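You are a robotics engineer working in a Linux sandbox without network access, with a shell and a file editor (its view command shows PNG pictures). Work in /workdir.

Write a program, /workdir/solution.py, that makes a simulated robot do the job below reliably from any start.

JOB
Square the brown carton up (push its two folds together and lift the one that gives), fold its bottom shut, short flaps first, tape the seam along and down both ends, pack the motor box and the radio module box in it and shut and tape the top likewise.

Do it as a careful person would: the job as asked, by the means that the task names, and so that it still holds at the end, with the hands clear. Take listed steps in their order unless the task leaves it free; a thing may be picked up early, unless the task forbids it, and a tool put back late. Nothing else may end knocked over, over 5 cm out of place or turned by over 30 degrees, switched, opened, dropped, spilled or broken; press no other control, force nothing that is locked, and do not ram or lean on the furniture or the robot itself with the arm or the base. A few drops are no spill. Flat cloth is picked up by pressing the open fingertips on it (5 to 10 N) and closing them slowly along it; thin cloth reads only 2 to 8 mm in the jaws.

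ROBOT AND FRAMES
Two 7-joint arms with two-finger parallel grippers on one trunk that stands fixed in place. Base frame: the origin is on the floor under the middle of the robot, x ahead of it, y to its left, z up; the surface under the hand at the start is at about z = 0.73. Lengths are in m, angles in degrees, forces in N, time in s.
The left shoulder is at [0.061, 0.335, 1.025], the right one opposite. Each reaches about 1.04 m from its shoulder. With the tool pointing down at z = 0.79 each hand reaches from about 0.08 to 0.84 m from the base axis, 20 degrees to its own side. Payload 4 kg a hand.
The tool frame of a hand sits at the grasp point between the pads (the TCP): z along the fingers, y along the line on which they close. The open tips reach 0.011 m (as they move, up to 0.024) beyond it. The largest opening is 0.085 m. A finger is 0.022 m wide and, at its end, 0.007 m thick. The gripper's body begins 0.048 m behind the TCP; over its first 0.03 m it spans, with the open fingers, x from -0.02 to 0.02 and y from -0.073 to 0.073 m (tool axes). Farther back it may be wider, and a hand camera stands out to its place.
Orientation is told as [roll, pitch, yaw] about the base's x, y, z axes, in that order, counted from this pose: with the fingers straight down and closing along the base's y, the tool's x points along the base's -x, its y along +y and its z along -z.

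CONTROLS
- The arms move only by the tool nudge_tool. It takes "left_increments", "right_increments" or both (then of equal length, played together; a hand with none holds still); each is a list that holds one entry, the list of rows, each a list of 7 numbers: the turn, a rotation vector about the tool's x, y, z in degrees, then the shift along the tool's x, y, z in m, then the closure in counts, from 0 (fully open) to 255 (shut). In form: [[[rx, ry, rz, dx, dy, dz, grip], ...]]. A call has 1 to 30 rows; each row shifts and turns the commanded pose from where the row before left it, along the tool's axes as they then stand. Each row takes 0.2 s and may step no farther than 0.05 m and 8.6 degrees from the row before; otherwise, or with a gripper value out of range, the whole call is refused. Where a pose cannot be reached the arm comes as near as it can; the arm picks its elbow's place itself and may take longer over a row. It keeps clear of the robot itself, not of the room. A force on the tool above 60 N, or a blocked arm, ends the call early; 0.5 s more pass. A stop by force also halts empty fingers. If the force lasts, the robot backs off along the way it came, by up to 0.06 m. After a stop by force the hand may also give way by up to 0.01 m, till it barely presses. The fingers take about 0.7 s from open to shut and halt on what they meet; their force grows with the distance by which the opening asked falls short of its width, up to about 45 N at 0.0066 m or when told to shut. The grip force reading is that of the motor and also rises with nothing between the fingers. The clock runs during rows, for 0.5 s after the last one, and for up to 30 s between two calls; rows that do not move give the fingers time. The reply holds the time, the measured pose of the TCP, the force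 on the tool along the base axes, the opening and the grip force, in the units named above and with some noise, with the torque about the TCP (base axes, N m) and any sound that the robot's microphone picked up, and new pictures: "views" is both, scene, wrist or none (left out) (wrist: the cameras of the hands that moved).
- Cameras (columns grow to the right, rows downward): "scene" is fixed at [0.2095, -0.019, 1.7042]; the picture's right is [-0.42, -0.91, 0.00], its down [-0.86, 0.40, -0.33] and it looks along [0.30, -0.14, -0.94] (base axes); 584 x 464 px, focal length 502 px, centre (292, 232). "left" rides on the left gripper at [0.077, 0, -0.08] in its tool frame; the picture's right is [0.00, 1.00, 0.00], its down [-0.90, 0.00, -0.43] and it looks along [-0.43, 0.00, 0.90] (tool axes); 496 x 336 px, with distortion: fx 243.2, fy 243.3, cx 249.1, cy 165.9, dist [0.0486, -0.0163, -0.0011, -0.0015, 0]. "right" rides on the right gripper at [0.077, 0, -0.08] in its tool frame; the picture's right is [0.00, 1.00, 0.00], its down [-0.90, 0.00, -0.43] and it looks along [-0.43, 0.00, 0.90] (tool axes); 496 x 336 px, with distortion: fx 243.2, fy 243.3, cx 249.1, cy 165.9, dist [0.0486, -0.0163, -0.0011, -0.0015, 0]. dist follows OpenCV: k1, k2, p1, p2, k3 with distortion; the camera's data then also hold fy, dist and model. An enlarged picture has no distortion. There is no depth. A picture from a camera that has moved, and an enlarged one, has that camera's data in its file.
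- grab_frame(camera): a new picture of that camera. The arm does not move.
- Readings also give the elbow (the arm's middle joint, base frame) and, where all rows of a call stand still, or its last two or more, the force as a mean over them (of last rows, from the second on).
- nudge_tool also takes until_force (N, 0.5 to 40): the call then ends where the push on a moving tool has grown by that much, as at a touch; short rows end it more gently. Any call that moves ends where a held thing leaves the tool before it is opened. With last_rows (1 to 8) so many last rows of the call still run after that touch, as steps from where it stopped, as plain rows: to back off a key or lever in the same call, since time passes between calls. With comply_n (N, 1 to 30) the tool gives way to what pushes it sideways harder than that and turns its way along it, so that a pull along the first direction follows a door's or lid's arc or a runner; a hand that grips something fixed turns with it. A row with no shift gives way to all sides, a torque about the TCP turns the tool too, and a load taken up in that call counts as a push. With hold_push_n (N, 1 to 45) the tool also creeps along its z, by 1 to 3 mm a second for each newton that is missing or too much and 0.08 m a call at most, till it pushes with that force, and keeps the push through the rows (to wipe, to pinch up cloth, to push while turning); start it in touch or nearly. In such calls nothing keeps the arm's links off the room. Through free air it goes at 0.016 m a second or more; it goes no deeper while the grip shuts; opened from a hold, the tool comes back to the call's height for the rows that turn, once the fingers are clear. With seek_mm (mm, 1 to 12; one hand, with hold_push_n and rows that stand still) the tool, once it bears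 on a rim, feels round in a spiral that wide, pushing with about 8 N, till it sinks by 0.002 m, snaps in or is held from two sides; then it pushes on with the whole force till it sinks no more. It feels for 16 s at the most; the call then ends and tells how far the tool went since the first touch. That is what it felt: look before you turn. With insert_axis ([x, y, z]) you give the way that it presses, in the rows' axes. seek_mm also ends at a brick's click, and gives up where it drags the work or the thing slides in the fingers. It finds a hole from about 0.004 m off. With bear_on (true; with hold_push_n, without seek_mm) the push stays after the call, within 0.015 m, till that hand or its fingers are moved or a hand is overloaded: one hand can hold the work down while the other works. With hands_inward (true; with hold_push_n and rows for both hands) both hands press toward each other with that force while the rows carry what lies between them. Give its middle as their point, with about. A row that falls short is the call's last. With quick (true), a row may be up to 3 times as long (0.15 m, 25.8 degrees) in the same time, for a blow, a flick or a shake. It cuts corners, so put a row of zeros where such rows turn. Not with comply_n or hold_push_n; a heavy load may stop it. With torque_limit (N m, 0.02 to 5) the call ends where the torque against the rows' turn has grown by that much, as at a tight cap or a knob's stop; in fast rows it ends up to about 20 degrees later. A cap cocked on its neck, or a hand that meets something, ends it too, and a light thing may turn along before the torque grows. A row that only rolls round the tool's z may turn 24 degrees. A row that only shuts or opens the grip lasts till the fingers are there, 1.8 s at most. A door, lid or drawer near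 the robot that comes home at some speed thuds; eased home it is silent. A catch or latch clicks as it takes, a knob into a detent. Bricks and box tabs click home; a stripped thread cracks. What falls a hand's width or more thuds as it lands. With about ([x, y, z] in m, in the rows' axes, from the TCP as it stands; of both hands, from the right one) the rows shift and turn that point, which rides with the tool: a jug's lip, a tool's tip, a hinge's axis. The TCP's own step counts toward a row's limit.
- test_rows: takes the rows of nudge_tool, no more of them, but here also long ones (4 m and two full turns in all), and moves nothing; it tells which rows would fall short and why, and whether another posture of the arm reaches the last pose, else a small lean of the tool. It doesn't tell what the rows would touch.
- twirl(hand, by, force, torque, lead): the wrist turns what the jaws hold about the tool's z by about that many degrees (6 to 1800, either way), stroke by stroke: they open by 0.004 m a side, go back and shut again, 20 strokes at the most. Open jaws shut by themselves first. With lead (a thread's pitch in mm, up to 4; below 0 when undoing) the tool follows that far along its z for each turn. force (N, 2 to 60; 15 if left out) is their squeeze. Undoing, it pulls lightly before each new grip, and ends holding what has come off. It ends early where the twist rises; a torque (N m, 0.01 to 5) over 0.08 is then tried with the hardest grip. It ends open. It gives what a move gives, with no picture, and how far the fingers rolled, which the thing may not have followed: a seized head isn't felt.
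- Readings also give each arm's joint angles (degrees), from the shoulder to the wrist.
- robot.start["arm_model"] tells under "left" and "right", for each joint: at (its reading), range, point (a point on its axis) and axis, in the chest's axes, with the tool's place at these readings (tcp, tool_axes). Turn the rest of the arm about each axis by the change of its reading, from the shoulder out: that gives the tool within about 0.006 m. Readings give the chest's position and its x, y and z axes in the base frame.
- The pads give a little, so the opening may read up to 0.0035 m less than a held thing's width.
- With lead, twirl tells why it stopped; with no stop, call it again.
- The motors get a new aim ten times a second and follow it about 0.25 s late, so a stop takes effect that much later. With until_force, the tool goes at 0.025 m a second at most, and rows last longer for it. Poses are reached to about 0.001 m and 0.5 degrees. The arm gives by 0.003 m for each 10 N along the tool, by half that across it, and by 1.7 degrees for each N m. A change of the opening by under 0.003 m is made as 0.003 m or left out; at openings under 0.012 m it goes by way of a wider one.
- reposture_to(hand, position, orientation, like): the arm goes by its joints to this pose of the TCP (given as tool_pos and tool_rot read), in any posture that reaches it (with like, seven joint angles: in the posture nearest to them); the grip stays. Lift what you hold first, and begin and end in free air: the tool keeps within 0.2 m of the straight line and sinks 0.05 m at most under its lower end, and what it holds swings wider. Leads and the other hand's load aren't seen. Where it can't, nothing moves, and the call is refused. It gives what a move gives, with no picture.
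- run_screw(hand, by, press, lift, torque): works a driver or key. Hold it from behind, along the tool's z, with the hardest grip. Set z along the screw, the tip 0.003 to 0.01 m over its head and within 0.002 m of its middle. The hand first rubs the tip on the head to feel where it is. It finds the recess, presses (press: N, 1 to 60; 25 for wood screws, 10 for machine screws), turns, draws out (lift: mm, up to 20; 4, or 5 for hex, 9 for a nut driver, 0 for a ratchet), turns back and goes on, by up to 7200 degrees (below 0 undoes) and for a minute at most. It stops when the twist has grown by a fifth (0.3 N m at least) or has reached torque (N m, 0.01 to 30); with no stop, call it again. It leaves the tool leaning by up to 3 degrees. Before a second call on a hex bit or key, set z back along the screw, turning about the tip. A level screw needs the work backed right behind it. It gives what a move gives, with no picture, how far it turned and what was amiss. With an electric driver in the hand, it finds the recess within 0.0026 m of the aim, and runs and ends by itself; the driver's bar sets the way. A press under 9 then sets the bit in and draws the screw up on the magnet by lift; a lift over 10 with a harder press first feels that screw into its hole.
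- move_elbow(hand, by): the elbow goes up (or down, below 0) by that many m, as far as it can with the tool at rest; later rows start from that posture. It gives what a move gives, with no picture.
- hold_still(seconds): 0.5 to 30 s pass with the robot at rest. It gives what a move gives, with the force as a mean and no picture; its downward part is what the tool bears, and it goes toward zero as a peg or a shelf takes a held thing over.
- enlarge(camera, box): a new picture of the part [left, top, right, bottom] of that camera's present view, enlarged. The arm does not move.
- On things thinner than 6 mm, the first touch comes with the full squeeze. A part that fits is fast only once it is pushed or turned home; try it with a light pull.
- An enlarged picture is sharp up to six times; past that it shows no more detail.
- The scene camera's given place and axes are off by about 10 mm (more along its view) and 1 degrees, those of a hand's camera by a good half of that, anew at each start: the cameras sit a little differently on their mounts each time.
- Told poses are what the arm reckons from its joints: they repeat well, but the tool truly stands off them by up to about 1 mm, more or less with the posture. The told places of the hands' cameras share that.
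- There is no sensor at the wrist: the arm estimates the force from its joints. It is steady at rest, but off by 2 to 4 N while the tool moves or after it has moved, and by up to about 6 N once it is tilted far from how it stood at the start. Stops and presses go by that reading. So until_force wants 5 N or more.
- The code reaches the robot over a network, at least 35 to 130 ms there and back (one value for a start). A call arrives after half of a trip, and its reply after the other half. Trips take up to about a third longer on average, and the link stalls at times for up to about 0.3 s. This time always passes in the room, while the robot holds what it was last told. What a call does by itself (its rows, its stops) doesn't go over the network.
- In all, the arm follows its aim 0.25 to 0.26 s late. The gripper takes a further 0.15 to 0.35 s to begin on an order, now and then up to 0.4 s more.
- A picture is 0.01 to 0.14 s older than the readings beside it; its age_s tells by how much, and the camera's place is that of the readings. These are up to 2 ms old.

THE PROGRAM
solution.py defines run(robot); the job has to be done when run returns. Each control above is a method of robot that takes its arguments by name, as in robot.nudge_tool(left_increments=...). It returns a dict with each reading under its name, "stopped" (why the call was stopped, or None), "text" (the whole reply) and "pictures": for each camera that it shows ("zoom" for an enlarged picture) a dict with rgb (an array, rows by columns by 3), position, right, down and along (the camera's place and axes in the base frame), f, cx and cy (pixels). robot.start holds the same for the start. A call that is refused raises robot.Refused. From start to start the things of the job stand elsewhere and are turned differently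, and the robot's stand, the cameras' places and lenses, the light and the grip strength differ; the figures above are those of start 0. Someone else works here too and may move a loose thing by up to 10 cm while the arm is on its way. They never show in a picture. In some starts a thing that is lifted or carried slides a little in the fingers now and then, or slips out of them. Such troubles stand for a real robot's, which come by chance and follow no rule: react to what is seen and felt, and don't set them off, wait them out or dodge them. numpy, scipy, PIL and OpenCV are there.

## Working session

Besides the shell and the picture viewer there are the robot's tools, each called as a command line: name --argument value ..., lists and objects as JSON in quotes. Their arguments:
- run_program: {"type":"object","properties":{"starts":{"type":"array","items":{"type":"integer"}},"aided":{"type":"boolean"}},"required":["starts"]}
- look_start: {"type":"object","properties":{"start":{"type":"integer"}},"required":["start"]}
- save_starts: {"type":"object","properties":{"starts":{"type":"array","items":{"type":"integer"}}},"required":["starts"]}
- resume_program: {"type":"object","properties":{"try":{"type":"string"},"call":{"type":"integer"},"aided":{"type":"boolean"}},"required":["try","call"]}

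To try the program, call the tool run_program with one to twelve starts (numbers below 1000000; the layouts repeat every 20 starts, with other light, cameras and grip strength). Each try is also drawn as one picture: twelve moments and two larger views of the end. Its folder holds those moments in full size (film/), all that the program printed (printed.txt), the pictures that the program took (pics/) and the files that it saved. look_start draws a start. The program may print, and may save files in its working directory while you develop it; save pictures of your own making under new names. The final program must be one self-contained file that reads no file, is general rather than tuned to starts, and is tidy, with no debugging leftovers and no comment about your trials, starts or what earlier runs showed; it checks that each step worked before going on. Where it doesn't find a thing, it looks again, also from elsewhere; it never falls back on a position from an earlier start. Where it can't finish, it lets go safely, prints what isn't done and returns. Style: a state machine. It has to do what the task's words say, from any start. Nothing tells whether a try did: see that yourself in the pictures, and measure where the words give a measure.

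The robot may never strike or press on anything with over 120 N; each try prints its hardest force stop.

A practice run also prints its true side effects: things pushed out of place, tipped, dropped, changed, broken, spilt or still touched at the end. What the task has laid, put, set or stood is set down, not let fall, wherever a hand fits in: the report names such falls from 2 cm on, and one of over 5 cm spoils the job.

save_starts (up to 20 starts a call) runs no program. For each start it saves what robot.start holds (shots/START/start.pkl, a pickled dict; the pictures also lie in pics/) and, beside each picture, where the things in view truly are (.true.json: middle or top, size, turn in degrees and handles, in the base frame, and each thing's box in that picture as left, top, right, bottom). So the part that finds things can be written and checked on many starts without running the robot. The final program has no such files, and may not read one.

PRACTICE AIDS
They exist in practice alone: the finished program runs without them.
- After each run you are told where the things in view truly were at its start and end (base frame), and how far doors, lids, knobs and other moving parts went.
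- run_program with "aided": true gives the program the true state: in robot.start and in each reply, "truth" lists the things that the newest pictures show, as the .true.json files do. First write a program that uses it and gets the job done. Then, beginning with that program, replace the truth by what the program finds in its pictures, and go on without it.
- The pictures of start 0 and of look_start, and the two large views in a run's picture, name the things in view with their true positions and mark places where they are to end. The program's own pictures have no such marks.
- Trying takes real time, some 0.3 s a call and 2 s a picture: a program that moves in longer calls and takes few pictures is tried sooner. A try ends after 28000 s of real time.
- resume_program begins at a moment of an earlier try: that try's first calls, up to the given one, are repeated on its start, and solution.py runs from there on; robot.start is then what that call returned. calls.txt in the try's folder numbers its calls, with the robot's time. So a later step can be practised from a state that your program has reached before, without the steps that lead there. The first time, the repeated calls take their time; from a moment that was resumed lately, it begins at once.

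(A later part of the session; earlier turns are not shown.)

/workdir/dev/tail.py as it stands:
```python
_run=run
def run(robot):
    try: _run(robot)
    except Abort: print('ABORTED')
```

```bash
cd /workdir; ls; ls dev; cat b.sh; cat dev/lib.py
```

```text
__pycache__
b.sh
dev
last.sh
mont.py
pics
runs
shots
solution.py
start0
tools.py
view
c2.py
cart.py
e1.py
e10.py
e11.py
e12.py
e13.py
e14.py
e2.py
e3.py
e4.py
e5.py
e6.py
e7.py
e8.py
e9.py
gun.py
layouts.py
lib.py
off.py
st.py
tail.py
#!/bin/bash
cd /workdir; cat dev/lib.py "$@" dev/tail.py > solution.py; python3 -m py_compile solution.py
import math, time, pickle, re
import numpy as np
import cv2
from scipy.spatial.transform import Rotation as Rot
np.set_printoptions(precision=4, suppress=True, linewidth=160)
R0=np.diag([-1.,1.,-1.])
def V(*a): return np.array(a,float)
def unit(v): v=np.asarray(v,float); return v/np.linalg.norm(v)
def rot(axis,deg): return Rot.from_rotvec(unit(axis)*math.radians(deg)).as_matrix()
X,Y,Z=np.eye(3)
def rpy(r,p,y): return Rot.from_euler('xyz',[r,p,y],degrees=True).as_matrix()@R0
def to_rpy(R): return Rot.from_matrix(R@R0).as_euler('xyz',degrees=True)
def frame(z,y):
    z=unit(z); y=np.asarray(y,float); y=unit(y-z*(y@z)); return np.column_stack([np.cross(y,z),y,z])
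def framex(z,x):
    z=unit(z); x=np.asarray(x,float); x=unit(x-z*(x@z)); return np.column_stack([x,np.cross(z,x),z])
def ang(Ra,Rb): return math.degrees(np.linalg.norm(Rot.from_matrix(Ra.T@Rb).as_rotvec()))
CAM_P=V(0.077,0,-0.08)
CAM_R=np.column_stack([V(0,1,0),unit([-0.902,0,-0.4315]),unit([-0.4315,0,0.902])])
def cam_pose(eye,target,down):
    z=unit(np.asarray(target)-eye); d=np.asarray(down,float); d=unit(d-z*(d@z))
    C=np.column_stack([np.cross(d,z),d,z]); R=C@CAM_R.T
    return eye-R@CAM_P,R
class Abort(Exception): pass
class Bot:
    def __init__(s,robot):
        s.robot=robot; s.r=robot.start; s.n=0
        s.p={};s.R={};s.g={};s.truth={}
        for h in('left','right'):
            s.sync(h); w=s.r[h+'_grip_width']; s.g[h]=int(np.clip(round(255*(1-w/0.085)),0,255))
        s.take(s.r); s.kin={h:Kin(pickle.load(open("/workdir/shots/0/start.pkl","rb")),h) for h in("left","right")}
    def take(s,r):
        if 'left_tool_pos' in r: s.r=r
        t=r.get('truth')
        if t:
            s.old=s.truth; s.truth=dict(s.truth); s.fresh=set()
            if isinstance(t,dict): t=t['things']
            s.fresh={x['name'] for x in t}
            for x in t: s.truth[x['name']]=x
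        return r
    def pos(s,h): return np.array(s.r[h+'_tool_pos'])
    def ori(s,h): return rpy(*s.r[h+'_tool_rot'])
    def force(s,h): return np.array(s.r[h+'_ft_force'])
    def sync(s,h): s.p[h]=s.pos(h); s.R[h]=s.ori(h)
    def call(s,name,**kw):
        s.n+=1
        return s.take(getattr(s.robot,name)(**kw))
    def show(s,tag='',hands=('left','right')):
        r=s.r
        print(f"[{s.n}] {tag} t={r['time_s']} stop={r.get('stopped')}")
        for h in hands:
            print('   ',h[0],r[h+'_tool_pos'],r[h+'_tool_rot'],'err',((s.pos(h)-s.p[h])*1000).round(1),round(ang(s.ori(h),s.R[h]),1),'F',r[h+'_ft_force'],'M',r[h+'_moment'],'w',r[h+'_grip_width'],r[h+'_grasp_force'],'q',[int(q) for q in r[h+'_joint angles']])
        for l in r['text'].split('\n'):
            if not l.startswith(('left_','right_','time_s','chest','stopped in','stops so far')) and l.strip() and 'joints allow' not in l: print('    >',l)
    def move(s,left=None,right=None,step=0.04,turn=8.0,views=None,hold=0,**kw):
        """left/right: list of (p,R,grip); None entries keep the former value"""
        paths={h:(w if isinstance(w,list) else [w]) for h,w in(('left',left),('right',right)) if w is not None}
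        N=max(len(w) for w in paths.values())
        cur={h:(s.p[h],s.R[h],s.g[h]) for h in paths}
        seq={h:[] for h in paths}
        for i in range(N):
            tg={};n=1
            for h,w in paths.items():
                t=tuple(w[min(i,len(w)-1)])+(None,None)
                t=tuple(cur[h][k] if t[k] is None else t[k] for k in range(3)); t=(np.asarray(t[0],float),)+t[1:]
                tg[h]=t
                n=max(n,math.ceil(np.linalg.norm(t[0]-cur[h][0])/step-1e-6),math.ceil(ang(t[1],cur[h][1])/turn-1e-6))
            for h in paths:
                a,b=cur[h],tg[h]; rv=Rot.from_matrix(a[1].T@b[1]).as_rotvec()
                for k in range(1,n+1):
                    seq[h].append((a[0]+(b[0]-a[0])*k/n,a[1]@Rot.from_rotvec(rv*k/n).as_matrix(),b[2]))
                cur[h]=b
        for h in paths: seq[h]+=[seq[h][-1]]*hold
        M=len(next(iter(seq.values())))
        i=0
        while i<M:
            args={}
            for h in paths:
                rows=[];p,R=s.p[h],s.R[h]
                for q,Q,g in seq[h][i:i+30]:
                    rows.append([float(x) for x in Rot.from_matrix(R.T@Q).as_rotvec(degrees=True)]+[float(x) for x in R.T@(q-p)]+[int(g)])
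                    p,R=q,Q
                args[h+'_increments']=[rows]; s.p[h],s.R[h],s.g[h]=p,R,g
            if views and i+30>=M: args['views']=views
            r=s.call('nudge_tool',**args,**kw)
            if r['stopped']:
                for h in paths: s.sync(h)
                m=re.search(r'row (\d+)',r['stopped'])
                if 'held thing left' in r['stopped'] and m: print('    (went on:',r['stopped'][:70],')'); i+=int(m.group(1)); continue
                if 'until_force' not in kw: s.show('stop'); raise Abort()
                break
            if 'short by' in r['text']:
                print('    SHORT:',[l for l in r['text'].split('\n') if 'short by' in l])
                for h in paths: s.sync(h)
                s.show('short'); raise Abort()
            i+=30
        return r
    def repose(s,h,p,R,like=None):
        kw={} if like is None else {'like':[float(x) for x in like]}
        r=s.call('reposture_to',hand=h,position=[float(x) for x in p],orientation=[float(x) for x in to_rpy(R)],**kw)
        s.sync(h); return r
    def zoom(s,cam,box): return s.call('enlarge',camera=cam,box=[int(b) for b in box])['pictures']['zoom']
    def grab(s,cam): return s.call('grab_frame',camera=cam)['pictures'][cam]
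    def parts(s):
        out=[]
        for k,t in s.truth.items():
            if 'now' in t and k in s.fresh: out.append(''.join(w[0] for w in k.split()[2:]).upper()+f" {t['now']:.0f}")
        c=s.truth.get('brown carton',{})
        print('    T:',c.get('centre'),c.get('yaw'),c.get('tilt'),'; '.join(sorted(out)))
def project(pic,P):
    P=np.atleast_2d(P)-pic['position']; x=P@pic['right']; y=P@pic['down']; z=P@pic['along']
    x=x/z;y=y/z
    if 'dist' in pic:
        k1,k2,p1,p2,k3=pic['dist']; r2=x*x+y*y; s=1+k1*r2+k2*r2*r2+k3*r2**3
        x,y=x*s+2*p1*x*y+p2*(r2+2*x*x),y*s+p1*(r2+2*y*y)+2*p2*x*y
    return np.column_stack([pic['cx']+pic['f']*x,pic['cy']+pic.get('fy',pic['f'])*y])
def zoom_at(b,cam,pic,P,size):
    u,v=project(pic,P)[0]; H,W=pic['rgb'].shape[:2]
    w=size*pic['f']/np.linalg.norm(P-pic['position']); w=min(max(w,W/6),W); h=w*H/W
    l=np.clip(u-w/2,0,W-w); t=np.clip(v-h/2,0,H-h)
    return b.zoom(cam,[l,t,l+w,t+h])
def axrot(a,t):
    c,s=math.cos(t),math.sin(t); x,y,z=a; C=1-c
    return np.array([[c+x*x*C,x*y*C-z*s,x*z*C+y*s],[y*x*C+z*s,c+y*y*C,y*z*C-x*s],[z*x*C-y*s,z*y*C+x*s,c+z*z*C]])
def logR(R):
    v=np.array([R[2,1]-R[1,2],R[0,2]-R[2,0],R[1,0]-R[0,1]])/2; s=np.linalg.norm(v); c=(np.trace(R)-1)/2
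    if s<1e-6: return v if c>0 else Rot.from_matrix(R).as_rotvec()
    return v*math.atan2(s,c)/s
class Kin:
    def __init__(s,start,h):
        m=start['arm_model'][h]; o=np.array(start['chest position']); s.h=h
        s.at=np.radians(m['at']); s.lo,s.hi=np.radians(m['range']).T
        s.pt=np.array(m['point'])+o; s.ax=np.array([unit(a) for a in m['axis']])
        s.tcp=np.array(m['tcp'])+o; U,_,W=np.linalg.svd(np.array(m['tool_axes']).T); s.Rt=U@W
    def fk(s,q):
        R=np.eye(3);t=np.zeros(3);P=np.empty((7,3));A=np.empty((7,3))
        for i in range(7):
            P[i]=R@s.pt[i]+t; A[i]=R@s.ax[i]
            Q=axrot(A[i],q[i]-s.at[i]); R=Q@R; t=Q@(t-P[i])+P[i]
        return R@s.tcp+t,R@s.Rt,P,A
    def ik(s,p,R,q,elbow=None,it=40,wrap=False):
        q=np.array(q,float)
        for k in range(it):
            x,Q,P,A=s.fk(q); e=np.r_[p-x,0.3*logR(R@Q.T)]
            J=np.vstack([np.cross(A,x-P).T,0.3*A.T])
            Ji=J.T@np.linalg.inv(J@J.T+1e-4*np.eye(6)); d=Ji@e
            if elbow is not None:
                Je=np.zeros((3,7)); Je[:,:3]=np.cross(A[:3],P[3]-P[:3]).T
                n=np.linalg.svd(J)[2][-1]; g=Je@n
                d=d+n*np.clip(g@(elbow-P[3])/(g@g+1e-3),-0.3,0.3)*0.7
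            m=np.abs(d).max()
            q=q+d*min(1,0.4/max(m,1e-9))
            if wrap: q[::2]=(q[::2]+math.pi)%(2*math.pi)-math.pi; q[1::2]=np.clip(q[1::2],s.lo[1::2],s.hi[1::2])
            else: q=np.clip(q,s.lo,s.hi)
            if m<1e-3: break
        x,Q,P,A=s.fk(q)
        return q,np.linalg.norm(p-x)+0.3*np.linalg.norm(logR(R@Q.T)),P
    def solve(s,p,R,out=0.1):
        sg=1 if s.h=='left' else -1
        w=p-0.31*R[:,2]; sh=s.pt[1]; az=math.atan2(w[1]-sh[1],w[0]-sh[0])
        el=(sh+w)/2+V(0,sg*out,0.35)
        best=None
        for q5,q6 in((0,1.2),(1.5,1.2),(-1.5,1.2),(3,1.2)):
            q,e,P=s.ik(p,R,[-sg*az,0.4,0,1.5,q5,q6,0],el,wrap=True)
            if q[5]<0 and abs(q[4])>math.pi/2 or q[5]>0 and abs(q[4])>2.2:
                q=q.copy(); q[5]*=-1; q[[4,6]]=(q[[4,6]]+2*math.pi)%(2*math.pi)-math.pi
            if best is None or e<best[1]: best=(q,e,P)
            if e<1e-3: break
        return best
def goto(b,h,p,R,out=0.1):
    q,e,P=b.kin[h].solve(p,R,out)
    return b.repose(h,p,R,np.clip(np.degrees(q),-174,174))
def joints(b,h): return np.radians(b.r[h+'_joint angles'])
def travel(b,h,p,R,g=None,out=0.08,**kw):
    k=b.kin[h]; q0=joints(b,h); q1,e,P=k.solve(p,R,out)
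    if e>2e-3: print('travel: unreachable',h,p,e)
    n=max(1,math.ceil(np.degrees(np.abs(q1-q0)).max()/7)); p0=b.p[h]
    w=[(p0+(p-p0)*i/n,k.fk(q0+(q1-q0)*i/n)[1] if i<n else R,g) for i in range(1,n+1)]
    return b.move(**{h:w},**kw)
def down(yaw): return rpy(0,0,yaw)
def grip_of(w): return int(np.clip(round(255*(1-w/0.0853)),0,255))
```

```bash
cd /workdir; cat dev/st.py dev/gun.py dev/cart.py dev/c2.py
```

```text
TZ=0.73
def sind(a): return math.sin(math.radians(a))
def cosd(a): return math.cos(math.radians(a))
def width_of(g): return max(0.0,0.0853*(1-g/255))
def tip_of(g): return 0.024-0.0567+math.sqrt(0.057**2-(width_of(g)/2-0.006)**2)
def edge_hand(edge,out,lean,g,up=Z):
    """hand whose inner fingertip edge is at edge; it leans toward out, camera outside"""
    R=framex(-up*cosd(lean)-out*sind(lean),out*cosd(lean)-up*sind(lean))
    return edge+0.011*R[:,0]-tip_of(g)*R[:,2],R,g
ROLLER=V(0.1415,-0.0505,0); RR_=0.012
def gun_R(u,phi):
    """gun axes when the handle points phi degrees up from the travel direction u"""
    hd=u*math.cos(math.radians(phi))+Z*math.sin(math.radians(phi)); gz=np.cross(Z,u)
    return np.column_stack([-hd,np.cross(gz,-hd),gz])
GRIP_P=V(-0.047,-0.017,0.0); GRIP_R=framex(-Z,X)
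def gun_tool(roller,u,phi):
    G=gun_R(u,phi); return roller+G@(GRIP_P-ROLLER),G@GRIP_R
def gun_in_hand(b):
    print('    gun',{k:v for k,v in b.truth['red tape gun'].items() if k not in('name','box')})
def roller_now(b):
    G=b.ori('right')@GRIP_R.T; return b.pos('right')+G@(ROLLER-GRIP_P)
def gun_true(b,c,e):
    t=b.truth['red tape gun']; B=np.column_stack([e,np.cross(Z,e),Z])
    g=(V(*t['centre'])-c)@B; d=(V(*t['handles'][0])-V(*t['centre']))@B
    phi=math.degrees(math.atan2(d[2],-d[0]))+10.25
    G=gun_R(-X,phi); return g+G@ROLLER,round(phi,1)
def side_hold(c,e,s,y,z,lean,w=0.085):
    n=np.cross(Z,e); g=grip_of(w); R=framex(-Z*cosd(lean)-n*sind(lean),Z)
    return c+s*e+y*n+z*Z+0.011*R[:,0]-tip_of(g)*R[:,2],R,g
def path(ps): return {h:[p[h] for p in ps] for h in ps[0]}
def pinch(c,gap,a,n=Y,roll=0,g=0):
    x=rot(n,a)@np.cross(n,Z); o={}
    for h,s in(('left',1),('right',-1)):
        R=rot(np.cross(n,Z),s*roll)@framex(-s*n,x)
        o[h]=(c+s*n*gap-tip_of(g)*R[:,2],R,g)
    return o
def short_flaps(b,c,e,hz,deep=165):
    I=np.interp
    def sf(a,sg):
        o=sg*e; d=Z*cosd(a)-o*sind(a); n=o*cosd(a)+Z*sind(a); lean=I(a,[100,140,165],[12,3,0])
        p,R,g=edge_hand(V(c[0],c[1],hz)+0.102*o+I(a,[0,90,91,130],[0.055,0.06,0.038,0.05])*d+0.002*n,o,lean,255)
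        p=p-0.022*R[:,0]*(a>90)+0.024*R[:,2]; R=rot(o,-I(a,[0,70,130],[24,8,4]))@R
        return (p-0.024*R[:,2],R,g)
    both=lambda al: dict(left=[sf(a,1) for a in al],right=[sf(a,-1) for a in al])
    for h,sg in(('left',1),('right',-1)):
        p=sf(-20,sg); travel(b,h,p[0]+0.045*Z,p[1],255)
    b.move(**both(np.arange(-20,91,5)))
    b.move(**both(np.arange(100,deep+1,5)),hold=3,views='scene'); b.show('short'); b.parts()
    b.move(**both(np.arange(deep-10,95,-10)))
    b.move(**{h:(sf(100,sg)[0]+0.11*Z+0.02*sg*e,) for h,sg in(('left',1),('right',-1))},views='scene'); b.parts()
def long_flaps(b,c,e,hz):
    n=np.cross(Z,e)
    def lf(a,sg):
        o=sg*n; d=Z*cosd(a)-o*sind(a); m=o*cosd(a)+Z*sind(a); lean=35
        R=framex(-Z*cosd(lean)-o*sind(lean),e); inner=-o*cosd(lean)+Z*sind(lean)
        k=np.interp(a,[45,65],[1,-1])
        return V(c[0],c[1],hz)+0.072*o+0.05*d+0.002*m-k*0.007*inner-0.024*R[:,2],R,255
    both=lambda al: dict(left=[lf(a,1) for a in al],right=[lf(a,-1) for a in al])
    b.move(left=(b.p['left']+0.12*n,),right=(b.p['right']-0.12*n,))
    for h,sg in(('left',1),('right',-1)):
        p=lf(-20,sg); travel(b,h,p[0]+0.07*Z+0.02*sg*n,p[1],255)
    b.move(**both(np.arange(-20,91,5)),hold=3,views='scene'); b.show('long'); b.parts()
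    b.move(**both(np.arange(85,10,-10)))
    b.move(**{h:(lf(10,sg)[0]+0.08*Z+0.05*sg*n,) for h,sg in(('left',1),('right',-1))},views='scene'); b.parts()
def holder(c,e,s,z,w,lean=0):
    g=grip_of(w); R=framex(-Z*cosd(lean)+e*sind(lean),e)
    return V(c[0],c[1],z+0.011*sind(abs(lean)))+s*e-tip_of(g)*R[:,2],R,g
def end_view(b,h,c,e,s):
    p=c+s*0.17*e+0.04*Z; R=framex(-Z,s*e)
    travel(b,h,p+0.06*Z,R,0); b.move(**{h:(p,)})
    zoom_at(b,h,b.grab(h),c+s*0.1*e-0.04*Z,0.25)
    b.move(**{h:(p+0.06*Z,)})
SIDE={'left':1,'right':-1}
I=np.interp
class Car:
    def __init__(s,x,y,yaw,top):
        s.c=V(x,y,top); s.yaw=yaw; s.e=rot(Z,yaw)@X; s.n=np.cross(Z,s.e); s.B=np.column_stack([s.e,s.n,Z])
    def at(s,a,b,z): return s.c+s.B@V(a,b,z)
def touch(P,m,R,g):
    return P+m*(0.011*abs(R[:,0]@m)+(width_of(g)/2+0.007)*abs(R[:,1]@m))-tip_of(g)*R[:,2],R,g
def leaning(out,lean): return framex(-Z*cosd(lean)-out*sind(lean),out)
def flap_point(hinge,out,a,r):
    m=out*cosd(a)+Z*sind(a); return hinge+r*(Z*cosd(a)-out*sind(a))+0.002*m,m
def raised(pose,d): return (pose[0]+d,)+tuple(pose[1:])
def short_pose(k,h,a):
    o=SIDE[h]*k.e; R=rot(o,-I(a,[0,70,130],[22,8,4]))@leaning(o,I(a,[0,60,125],[14,14,8]))
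    return touch(*flap_point(k.at(SIDE[h]*0.102,0,-0.0055),o,a,I(a,[60,125],[0.05,0.045])),R,255)
def long_pose(k,h,a,s,r,lean,g):
    o=SIDE[h]*k.n
    return touch(*flap_point(k.at(s,SIDE[h]*0.072,-0.0015),o,a,r),leaning(o,lean),g)
def true_car(b,top):
    t=b.truth['brown carton']; y=(t['yaw']+90)%180-90; k=Car(*t['centre'][:2],y,top)
    sg=1 if (rot(Z,t['yaw'])@X)@k.e<0 else -1
    if top<0.86: sg=-sg
    k.c=k.c-sg*0.072*k.n; print('    car',k.c,y); return k
def shut_flaps(b,k):
    def rep(tag): b.show(tag); b.parts()
    for h in SIDE: travel(b,h,*raised(short_pose(k,h,-25),0.05*Z))
    both=lambda al:{h:[short_pose(k,h,a) for a in al] for h in SIDE}
    b.move(**both(np.arange(-25,123,7)),hold=2,views='scene'); b.parts()
    b.move(**both(np.arange(112,50,-12)))
    b.move(**{h:[raised(short_pose(k,h,52),0.07*Z+0.03*SIDE[h]*k.e),raised(short_pose(k,h,52),0.07*Z+0.03*SIDE[h]*k.e+0.14*SIDE[h]*k.n)] for h in SIDE},views='scene'); b.parts()
    keep=lambda z: touch(k.at(0,0.03,z),Z,leaning(k.n,0),0)
    lp=lambda h,a: long_pose(k,h,a,0.0,I(a,[0,45,80],[0.064,0.046,0.042]),30,0)
    travel(b,'right',*raised(lp('right',-25),0.06*Z-0.05*k.n))
    travel(b,'left',*keep(0.1))
    b.move(left=[keep(0.04),keep(-0.024)],step=0.008,hold=2,views='scene'); b.parts()
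    b.move(right=[lp('right',a) for a in np.arange(-25,66,5)],hold=2,views='scene'); b.parts()
    b.move(left=[keep(0.1),raised(lp('left',-25),0.06*Z+0.01*k.n)],views='scene'); b.parts()
    b.move(left=[lp('left',a) for a in np.arange(-25,66,5)],hold=1,views='scene'); b.parts()
    b.move(**{h:[lp(h,a) for a in np.arange(70,96,5)] for h in SIDE},hold=2,views='scene'); rep('long')
    b.move(**{h:[lp(h,a) for a in np.arange(85,20,-10)]+[raised(lp(h,25),0.08*Z+0.06*SIDE[h]*k.n)] for h in SIDE},views='scene'); b.parts()
def straddle(k,z): return touch(k.at(-0.075,0,z),Z,framex(-Z*cosd(10)+k.e*sind(10),k.e),grip_of(0.06))
def beside(k,z,y=0.053): return touch(k.at(0.02,y,z),Z,leaning(k.n,30),0)
def tape(b,k,g0,gyaw):
    u=-k.e; B=k.B
    def look(tag):
        r=b.r; print(tag,r['time_s'],'FR',(b.force('right')@B).round(1),'M',(V(*r['right_moment'])@B).round(2),'w',r['right_grip_width'],'FL',(b.force('left')@B).round(1),'roller',(roller_now(b)-k.c)@B,[l for l in r['text'].split('\n') if 'heard' in l]); b.parts()
    G=rot(Z,gyaw); p=g0+G@GRIP_P; R=G@GRIP_R
    travel(b,'right',p+0.15*Z,R,grip_of(0.06))
    travel(b,'left',*straddle(k,0.09)); b.move(left=[straddle(k,0.05),straddle(k,-0.005)],step=0.006,hold=2,views='scene'); look('hold')
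    b.move(right=[(p,),(None,None,255)],step=0.02,hold=4)
    gt=lambda s,z,phi,y=0: gun_tool(k.at(s,y,z),u,phi)
    via=[(p+0.12*Z,R),(V(0.47,-0.42,0.93),rot(Z,k.yaw)@GRIP_R),(V(0.48,-0.33,1.06),gt(0,0,40)[1])]
    b.move(right=via+[gt(0.135,0.04,88,-0.12),gt(0.135,0.03,88),gt(0.128,-0.06,88)],step=0.025,turn=6,views='scene'); look('ready')
    b.move(right=gt(0.109,-0.06,88),step=0.004,hold=2,views='scene'); look('press')
    b.move(right=[gt(0.109,-0.004,88),gt(0.107,0.006,88),gt(0.1,0.012,89),gt(0.09,0.0095,90),gt(0.04,0.0095,95)],step=0.005,hold=2,views='scene'); look('top')
    b.move(left=[straddle(k,0.03),raised(straddle(k,0.06),0.14*k.n)],step=0.02); travel(b,'left',*beside(k,0.04,0.09))
    b.move(left=[beside(k,0.01),beside(k,-0.006)],step=0.005,hold=2,views='scene'); look('beside')
    b.move(right=[gt(0.0,0.009,75),gt(-0.05,0.008,55),gt(-0.098,0.008,38)],step=0.006,turn=3,hold=1,views='scene'); look('end')
    b.move(right=[gt(-0.107,0.006,38),gt(-0.1125,0.0,38),gt(-0.113,-0.008,38)],step=0.003,hold=1,views='scene'); look('corner')
    b.move(right=[gt(-0.111,-0.025,38),gt(-0.110,-0.06,38)],step=0.005,hold=1,views='scene'); look('down')
    b.move(right=[gt(-0.112,-0.06,46),gt(-0.115,-0.06,55)],turn=3,hold=1,views='scene'); look('cut')
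    b.move(right=[gt(-0.135,-0.06,55),gt(-0.135,0.04,55,-0.06)]+via[::-1]+[(p+0.01*Z,)],step=0.025,turn=6); look('back')
    b.move(right=[(p+0.0005*Z,),(None,None,grip_of(0.06))],step=0.003,hold=3); b.move(right=(p+0.15*Z,),left=beside(k,0.1,0.15),views='scene'); b.parts(); gun_in_hand(b)
def pinch2(c,n,a,gap,tilt=None):
    x=rot(n,a)@np.cross(n,Z); tilt=22*max(0,-sind(a)) if tilt is None else tilt
    return {h:touch(c+s*n*gap,s*n,framex(-s*n*cosd(tilt)-x*sind(tilt),x),grip_of(0.055)) for h,s in SIDE.items()}
def roll_over(b,c0,yaw0,a0,a1,corners,xy,yaw1):
    """corners: (along e, up) of the outline, from the pinch point"""
    n0=rot(Z,yaw0)@Y; n1=rot(Z,yaw1)@Y; hw=0.0735
    o=pinch2(c0+0.16*Z,n0,a0,hw+0.06)
    for h in SIDE: travel(b,h,*o[h])
    b.move(**path([pinch2(c0,n0,a0,hw+0.03),pinch2(c0,n0,a0,hw+0.012)]),step=0.025)
    b.move(**pinch2(c0,n0,a0,hw-0.005),step=0.003,hold=2,views='scene'); b.show('pinch'); b.parts()
    low=lambda d: -min(-s*sind(d)+z*cosd(d) for s,z in corners)
    w=[]
    for t in np.linspace(0,1,19):
        d=(a1-a0)*t; c=V(*(c0[:2]*(1-t)+t*np.array(xy)),TZ+low(d)+0.012)
        w.append(pinch2(c,rot(Z,yaw0*(1-t)+yaw1*t)@Y,a0+d,hw-0.005))
    b.move(**path(w),step=0.015,turn=6,views='scene'); b.show('turned'); b.parts()
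    c1=c-0.012*Z
    b.move(**path([pinch2(c1,n1,a1,hw-0.005),pinch2(c1,n1,a1,hw+0.01)]),step=0.003)
    b.move(**path([pinch2(c1+0.03*Z,n1,a1,hw+0.04),pinch2(c1+0.16*Z,n1,a1,hw+0.06)]),views='scene'); b.parts()
    return c1
```

```bash
cd /workdir; cat dev/e13.py; echo ------; cat dev/e14.py; echo -----; cat dev/e4.py; echo ----; cat dev/e5.py; echo ----; cat dev/e9.py; cat dev/tail.py; cat dev/off.py; cat tools.py; python3 dev/layouts.py
```

```text
def run(robot):
    b=Bot(robot); b.g={'left':grip_of(0.06),'right':255}
    k=Car(0.4926,-0.0555,15,0.899); u=-k.e; B=k.B
    def look(tag):
        r=b.r; print(tag,r['time_s'],'FR',(b.force('right')@B).round(1),'M',(V(*r['right_moment'])@B).round(2),'roller',(roller_now(b)-k.c)@B,*gun_true(b,k.c,k.e),[l for l in r['text'].split('\n') if 'heard' in l])
    gt=lambda s,z,phi,y=0: gun_tool(k.at(s,y,z),u,phi)
    for phi in(88,92,96,100):
        b.move(right=gt(0.128,-0.06,phi),step=0.01,turn=4,views='scene'); look('off')
        b.move(right=gt(0.109,-0.06,phi),step=0.004,hold=2,views='scene'); look('press %d'%phi)
        got=False
        for z in(-0.05,-0.04,-0.03,-0.02,-0.01):
            b.move(right=gt(0.109,z,phi),step=0.005,hold=1,views='scene'); look('  %.3f'%z); got|='rip' in b.r['text']
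        if got: break
        b.move(right=gt(0.128,-0.01,phi),step=0.01)
    b.parts()
------
def run(robot):
    b=Bot(robot); b.g={'left':0,'right':0}
    k=Car(0.489,-0.06,15,0.899)
    shut_flaps(b,k)
    k=true_car(b,0.899)
    tape(b,k,V(0.511,-0.629,0.759),0)
    k=true_car(b,0.899)
    c=roll_over(b,k.at(0,0,-0.05),k.yaw,-10,-100,[(s,z) for s in(-0.1035,0.1035) for z in(0.05,-0.119)],(0.49,-0.06),15)
    c=roll_over(b,c+0.02*Z,15,-10,-100,[(s,z) for s in(-0.05,0.119) for z in(-0.1235,0.0835)],V(0.49,-0.06)-0.02*k.e[:2],15)
    print(b.truth['brown carton inside'])
-----
def T(b,n): return b.truth[n]
def run(robot):
    b=Bot(robot)
    ts=V(*T(b,'folded orange t-shirt')['centre']); m=T(b,'motor box'); c=V(*m['centre'])
    yaw=(m['yaw']-135)%90+135
    travel(b,'left',V(c[0],c[1],0.9),down(yaw),0); b.show('over')
    b.move(left=[(V(c[0],c[1],0.758),),(None,None,grip_of(0.05))],hold=2); b.show('grip')
    pk=V(ts[0]+0.2,ts[1]-0.05,0.758)
    b.move(left=[(V(c[0],c[1],0.85),),(pk+0.09*Z,down(180)),(pk+0.01*Z,)])
    b.move(left=[(pk,),(None,None,0)],step=0.004,hold=2); b.move(left=(pk+0.12*Z,),views='scene'); b.show('parked')
    t=T(b,'brown carton'); c=V(*t['centre']); c[2]=TZ; u=rot(Z,t['yaw'])@X
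    top=TZ+0.008+0.024
    travel(b,'left',c-0.03*u+0.12*Z,down(180),255); travel(b,'right',c+0.17*u+0.12*Z,down(90),255); b.show('over carton')
    L=c-0.03*u;Rr=c+0.17*u
    def at(p,z): return (V(p[0],p[1],z),)
    b.move(left=at(L,top+0.01),right=at(Rr,top+0.01))
    b.move(left=at(L,top-0.004),right=at(Rr,top-0.004),step=0.002,hold=3); b.show('press')
    c2=V(0.46,ts[1]-0.3,TZ); u2=-Y
    b.move(left=at(c2-0.03*u2,top-0.004),right=at(c2+0.17*u2,top-0.004),step=0.01,hold=3,views='scene'); b.show('drag'); b.parts()
    b.move(left=at(c2-0.03*u2,top+0.05),right=at(c2+0.17*u2,top+0.05),views='scene'); b.show('up'); b.parts()
----
def run(robot):
    b=Bot(robot); b.g={'left':255,'right':255}
    u=rot(Z,-91)@X; v=np.cross(Z,u)
    c=V(0.461,-0.034,0.73); A0=c-0.1*u; C=c+0.24*u; B=c+0.1*u+0.0035*Z
    I=np.interp; w=0.04; gl=grip_of(w); lam=20
    def left(a,back=0.0):
        z=-Z*cosd(lam)+u*sind(lam); n=u*cosd(lam)+Z*sind(lam)
        K=B+0.2*(-u*cosd(a)+Z*sind(a))+0.0035*(-u*sind(a)-Z*cosd(a))*(a>0)
        top=0.007+0.2*sind(a)
        zO=TZ+top+I(a,[0,10,45,80,110],[0.0105,0.008,-0.002,-0.004,-0.002])-w*sind(lam)
        pre=I(a,[0,1,2,6,10,20,30,50,70],[2,14,20,20,14,8,5,3,2])/1000
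        sl=min(math.tan(math.radians(lam)),1/math.tan(math.radians(max(a,1))))
        PO=K+u*(max(0,K[2]-zO)*sl+pre-back); PO[2]=zO
        return PO+w/2*n-tip_of(gl)*z,framex(z,v),gl
    def right(a,back=0.0):
        pre=I(a,[0,1,2,6,10,20,30,50,70],[2,14,20,20,14,8,5,3,2])/1000
        lr=I(a,[40,85],[0,24]); h=0.002+0.022*sind(lr)
        e=C+Z*h+u*(I(a,[0,90],[0,0.0035])-pre+back-(h-0.0035)*cosd(a)/max(sind(a),0.5)*(a>40))
        return edge_hand(e,u,lr,110)
    def go(al,both=True,**k):
        r=b.move(left=[left(a) for a in al],right=[right(a) for a in al] if both else None,hold=3,views='scene',**k); b.show('a=%s'%al[-1],('left','right') if both else ('left',)); b.parts()
    l,r=left(0,0.014),right(0,0.014)
    b.move(left=[(l[0]+0.04*Z,)+l[1:],l],right=[(r[0]+0.04*Z,)+r[1:],r],step=0.02); b.show('down')
    go([0],step=0.003)
    go([0.3,0.6,1,1.5,2,3,4,5,6]); go([7,8,9,10,12,14,16,18,20])
    go(np.arange(22,61,2))
    go(np.arange(62,89,2))
    r=right(88,0.02); b.move(right=[r,(r[0]+0.1*Z+0.05*u,),(r[0]+0.15*Z+0.2*u,down(90))],views='scene',hold=2); b.show('right away'); b.parts()
    for al in(np.arange(90,111,2),np.arange(112,131,2),np.arange(131,140,1),np.arange(138,119,-2),np.arange(118,99,-2),np.arange(98,89,-2)): go(al,False)
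    b.move(left=(b.p['left']+0.05*Z,),step=0.005,hold=5,views='scene'); b.show('up'); b.parts()
----
def run(robot):
    b=Bot(robot); b.g={'left':0,'right':0}
    c=V(0.458,-0.1785,0.833); hw=0.0735-0.005
    e=rot(Z,15)@X; n=np.cross(Z,e); c1=V(0.49,-0.06,0.905); c2=V(0.49,-0.06,0.849)
    b.move(**path([pinch(c+0.05*Z,hw,-30),pinch(c1,hw,-30),pinch(c1,hw,60)]+[pinch(c1,hw,60,rot(Z,k)@Y) for k in(3,6,9,12,15)]),step=0.015,turn=5)
    b.move(**pinch(c2+0.01*Z,hw,60,n),step=0.01)
    b.move(**pinch(c2,hw,60,n),step=0.002,hold=3); b.move(**pinch(c2,hw+0.011,60,n),step=0.002)
    b.move(**path([pinch(c2+0.03*Z,hw+0.03,30,n),pinch(c2+0.16*Z,hw+0.1,0,n)]),step=0.02,views='scene'); b.parts()
    c=V(*b.truth['brown carton inside']['top']); print(c,b.truth['brown carton inside']['yaw'])
    short_flaps(b,c,e,0.8935)
    long_flaps(b,c,e,0.8975)
    b.move(right=(b.p['right']+V(0,-0.1,0.05),))
    travel(b,'left',*holder(c,e,-0.04,0.98,0.07))
    b.move(left=holder(c,e,-0.04,0.94,0.07),step=0.01)
    b.move(left=holder(c,e,-0.04,0.91,0.055),step=0.005)
    for z in(0.9,0.895,0.89,0.885):
        b.move(left=holder(c,e,-0.04,z,0.055),step=0.003,hold=3,views='scene'); b.show('hold %.3f'%z,['left']); b.parts()
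_run=run
def run(robot):
    try: _run(robot)
    except Abort: print('ABORTED')
import sys; sys.path.insert(0,'/workdir/dev')
exec(open('/workdir/dev/lib.py').read())
for f in('st','gun','cart'): exec(open(f'/workdir/dev/{f}.py').read())
S0=pickle.load(open('/workdir/shots/0/start.pkl','rb'))
KIN={h:Kin(S0,h) for h in('left','right')}
def chk(h,poses,tag='',out=0.1):
    for i,t in enumerate(poses):
        q,e,P=KIN[h].solve(t[0],t[1],out)
        w=t[0]-0.31*t[1][:,2]
        print(tag,i,'p',t[0].round(3),'reach %.3f'%np.linalg.norm(w-KIN[h].pt[1]),'err %.4f'%e,np.degrees(q).round().astype(int),'elbow',P[3].round(2))
import sys, json, pickle
sys.path.insert(0,'/workdir/dev')
from lib import *
from PIL import Image
def load(png):
    d=json.load(open(png[:-4]+'.json'))
    for k in('position','right','down','along'): d[k]=np.array(d[k])
    d['rgb']=np.array(Image.open(png).convert('RGB')); return d
def rectify(pic,o,ex,ey,xr,yr,res,grid=0.01):
    xs=np.arange(xr[0],xr[1],res); ys=np.arange(yr[1],yr[0],-res)
    P=o+xs[None,:,None]*ex+ys[:,None,None]*ey
    uv=project(pic,P.reshape(-1,3)).reshape(len(ys),len(xs),2).astype(np.float32)
    im=cv2.remap(pic['rgb'],uv[...,0]-0.5,uv[...,1]-0.5,cv2.INTER_CUBIC)
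    if grid:
        ov=im.copy()
        for x in np.arange(math.ceil(xr[0]/grid),xr[1]/grid)*grid:
            u=int(round((x-xr[0])/res)); cv2.line(ov,(u,0),(u,len(ys)),(0,255,255),1); cv2.putText(im,str(int(round(x*1000))),(u+1,10),0,0.33,(0,0,255))
        for y in np.arange(math.ceil(yr[0]/grid),yr[1]/grid)*grid:
            v=int(round((yr[1]-y)/res)); cv2.line(ov,(0,v),(len(xs),v),(0,255,255),1); cv2.putText(im,str(int(round(y*1000))),(0,v-1),0,0.33,(0,0,255))
        im=(0.75*im+0.25*ov).astype(np.uint8)
    return im
def save(im,f='view/m.png'): Image.fromarray(im).save(f)
 0  0.42 -0.20   -88 |  0.50  0.08    68 |  0.69  0.03    99 |  0.51 -0.63     0 |  0.49  0.27   -89 |  0.83 -0.28   -94 |
 1  0.31 -0.16   -69 |  0.54  0.14   -90 |  0.47 -0.01   156 |  0.39 -0.53    20 |  0.39  0.32   -91 |  0.72 -0.25   -97 |
 2  0.48 -0.20   -78 |  0.49  0.17   149 |  0.51  0.01   150 |  0.54 -0.50     3 |  0.54  0.37   -89 |                    
 3  0.36 -0.21   -60 |  0.37  0.03   178 |  0.47  0.05    82 |  0.48 -0.52    22 |  0.39  0.32   -91 |  0.72 -0.11  -100 |
 4  0.51 -0.19  -113 |  0.40  0.01   140 |  0.57  0.04   -52 |  0.49 -0.53    -4 |  0.44  0.32   -91 |  0.79 -0.29   -84 |
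 5  0.50 -0.12   -77 |  0.60  0.22    98 |  0.47  0.08    -9 |  0.46 -0.48    23 |  0.44  0.42   -91 |  0.74 -0.12   -80 |
 6  0.48 -0.09  -132 |  0.32  0.11    63 |  0.48  0.12   143 |  0.46 -0.43    30 |  0.39  0.42   -91 |  0.77 -0.16   -88 |
 7  0.33 -0.10   -97 |  0.46  0.11    70 |  0.31  0.10  -174 |  0.52 -0.49    -7 |  0.39  0.42   -91 |  0.65 -0.13   -89 |
 8  0.37 -0.29   -56 |  0.31 -0.01   163 |  0.47  0.04   114 |  0.52 -0.65    -4 |                      0.73 -0.20   -93 |
 9  0.47  0.04   -99 |  0.57  0.20   -92 |  0.46  0.26  -168 |                      0.54  0.47   -91 |                    
10  0.63 -0.10   -99 |  0.38 -0.08   176 |  0.59  0.09   -52 |  0.60 -0.58    27 |  0.49  0.32   -91 |  0.87 -0.20   -91 |
11  0.54 -0.21  -121 |  0.46  0.01   136 |  0.45  0.13     0 |  0.49 -0.56   -16 |  0.49  0.32   -89 |  0.82 -0.30   -94 |
12  0.49 -0.12    15 |  0.57  0.10    -5 |  0.50  0.21   140 |  0.53 -0.37    16 |  0.49  0.42   -91 |                    
13  0.48 -0.02     7 |  0.35  0.13  -154 |  0.46  0.15  -137 |  0.49 -0.43    21 |  0.49  0.37   -89 |  0.82 -0.13  -101 |
14  0.41 -0.03   -89 |  0.32  0.13   152 |  0.43  0.23    63 |                      0.44  0.47   -91 |  0.74  0.06   -79 |
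15  0.60 -0.10  -112 |  0.48  0.13  -107 |  0.42 -0.07    -8 |                      0.54  0.32   -91 |                    
16  0.42 -0.01   -79 |  0.42  0.27    26 |  0.57  0.18  -102 |  0.53 -0.34     6 |  0.44  0.47   -89 |  0.79 -0.02   -87 |
17  0.47 -0.10  -104 |  0.60  0.11   134 |  0.65 -0.07   104 |  0.58 -0.44    10 |  0.49  0.37   -91 |                    
18  0.36 -0.32   -69 |  0.43 -0.10    27 |  0.55  0.05   142 |  0.56 -0.62    15 |  0.39  0.27   -89 |                    
19  0.49 -0.16   -91 |  0.57  0.09  -132 |  0.39  0.05     6 |  0.52 -0.48    10 |  0.49  0.37   -91 |  0.83 -0.26   -92 |
{'motor box', 'folded orange t-shirt', 'brown carton left bottom flap', 'brown carton back wall', 'brown carton inside', 'brown carton front top flap', 'brown carton right bottom flap', 'carton leaflet', 'red tape gun', 'radio module box', 'brown carton left wall', 'brown carton front bottom flap', 'brown carton left top flap', 'brown carton back top flap', 'brown carton', 'brown carton back bottom flap', 'brown carton right top flap'}
```

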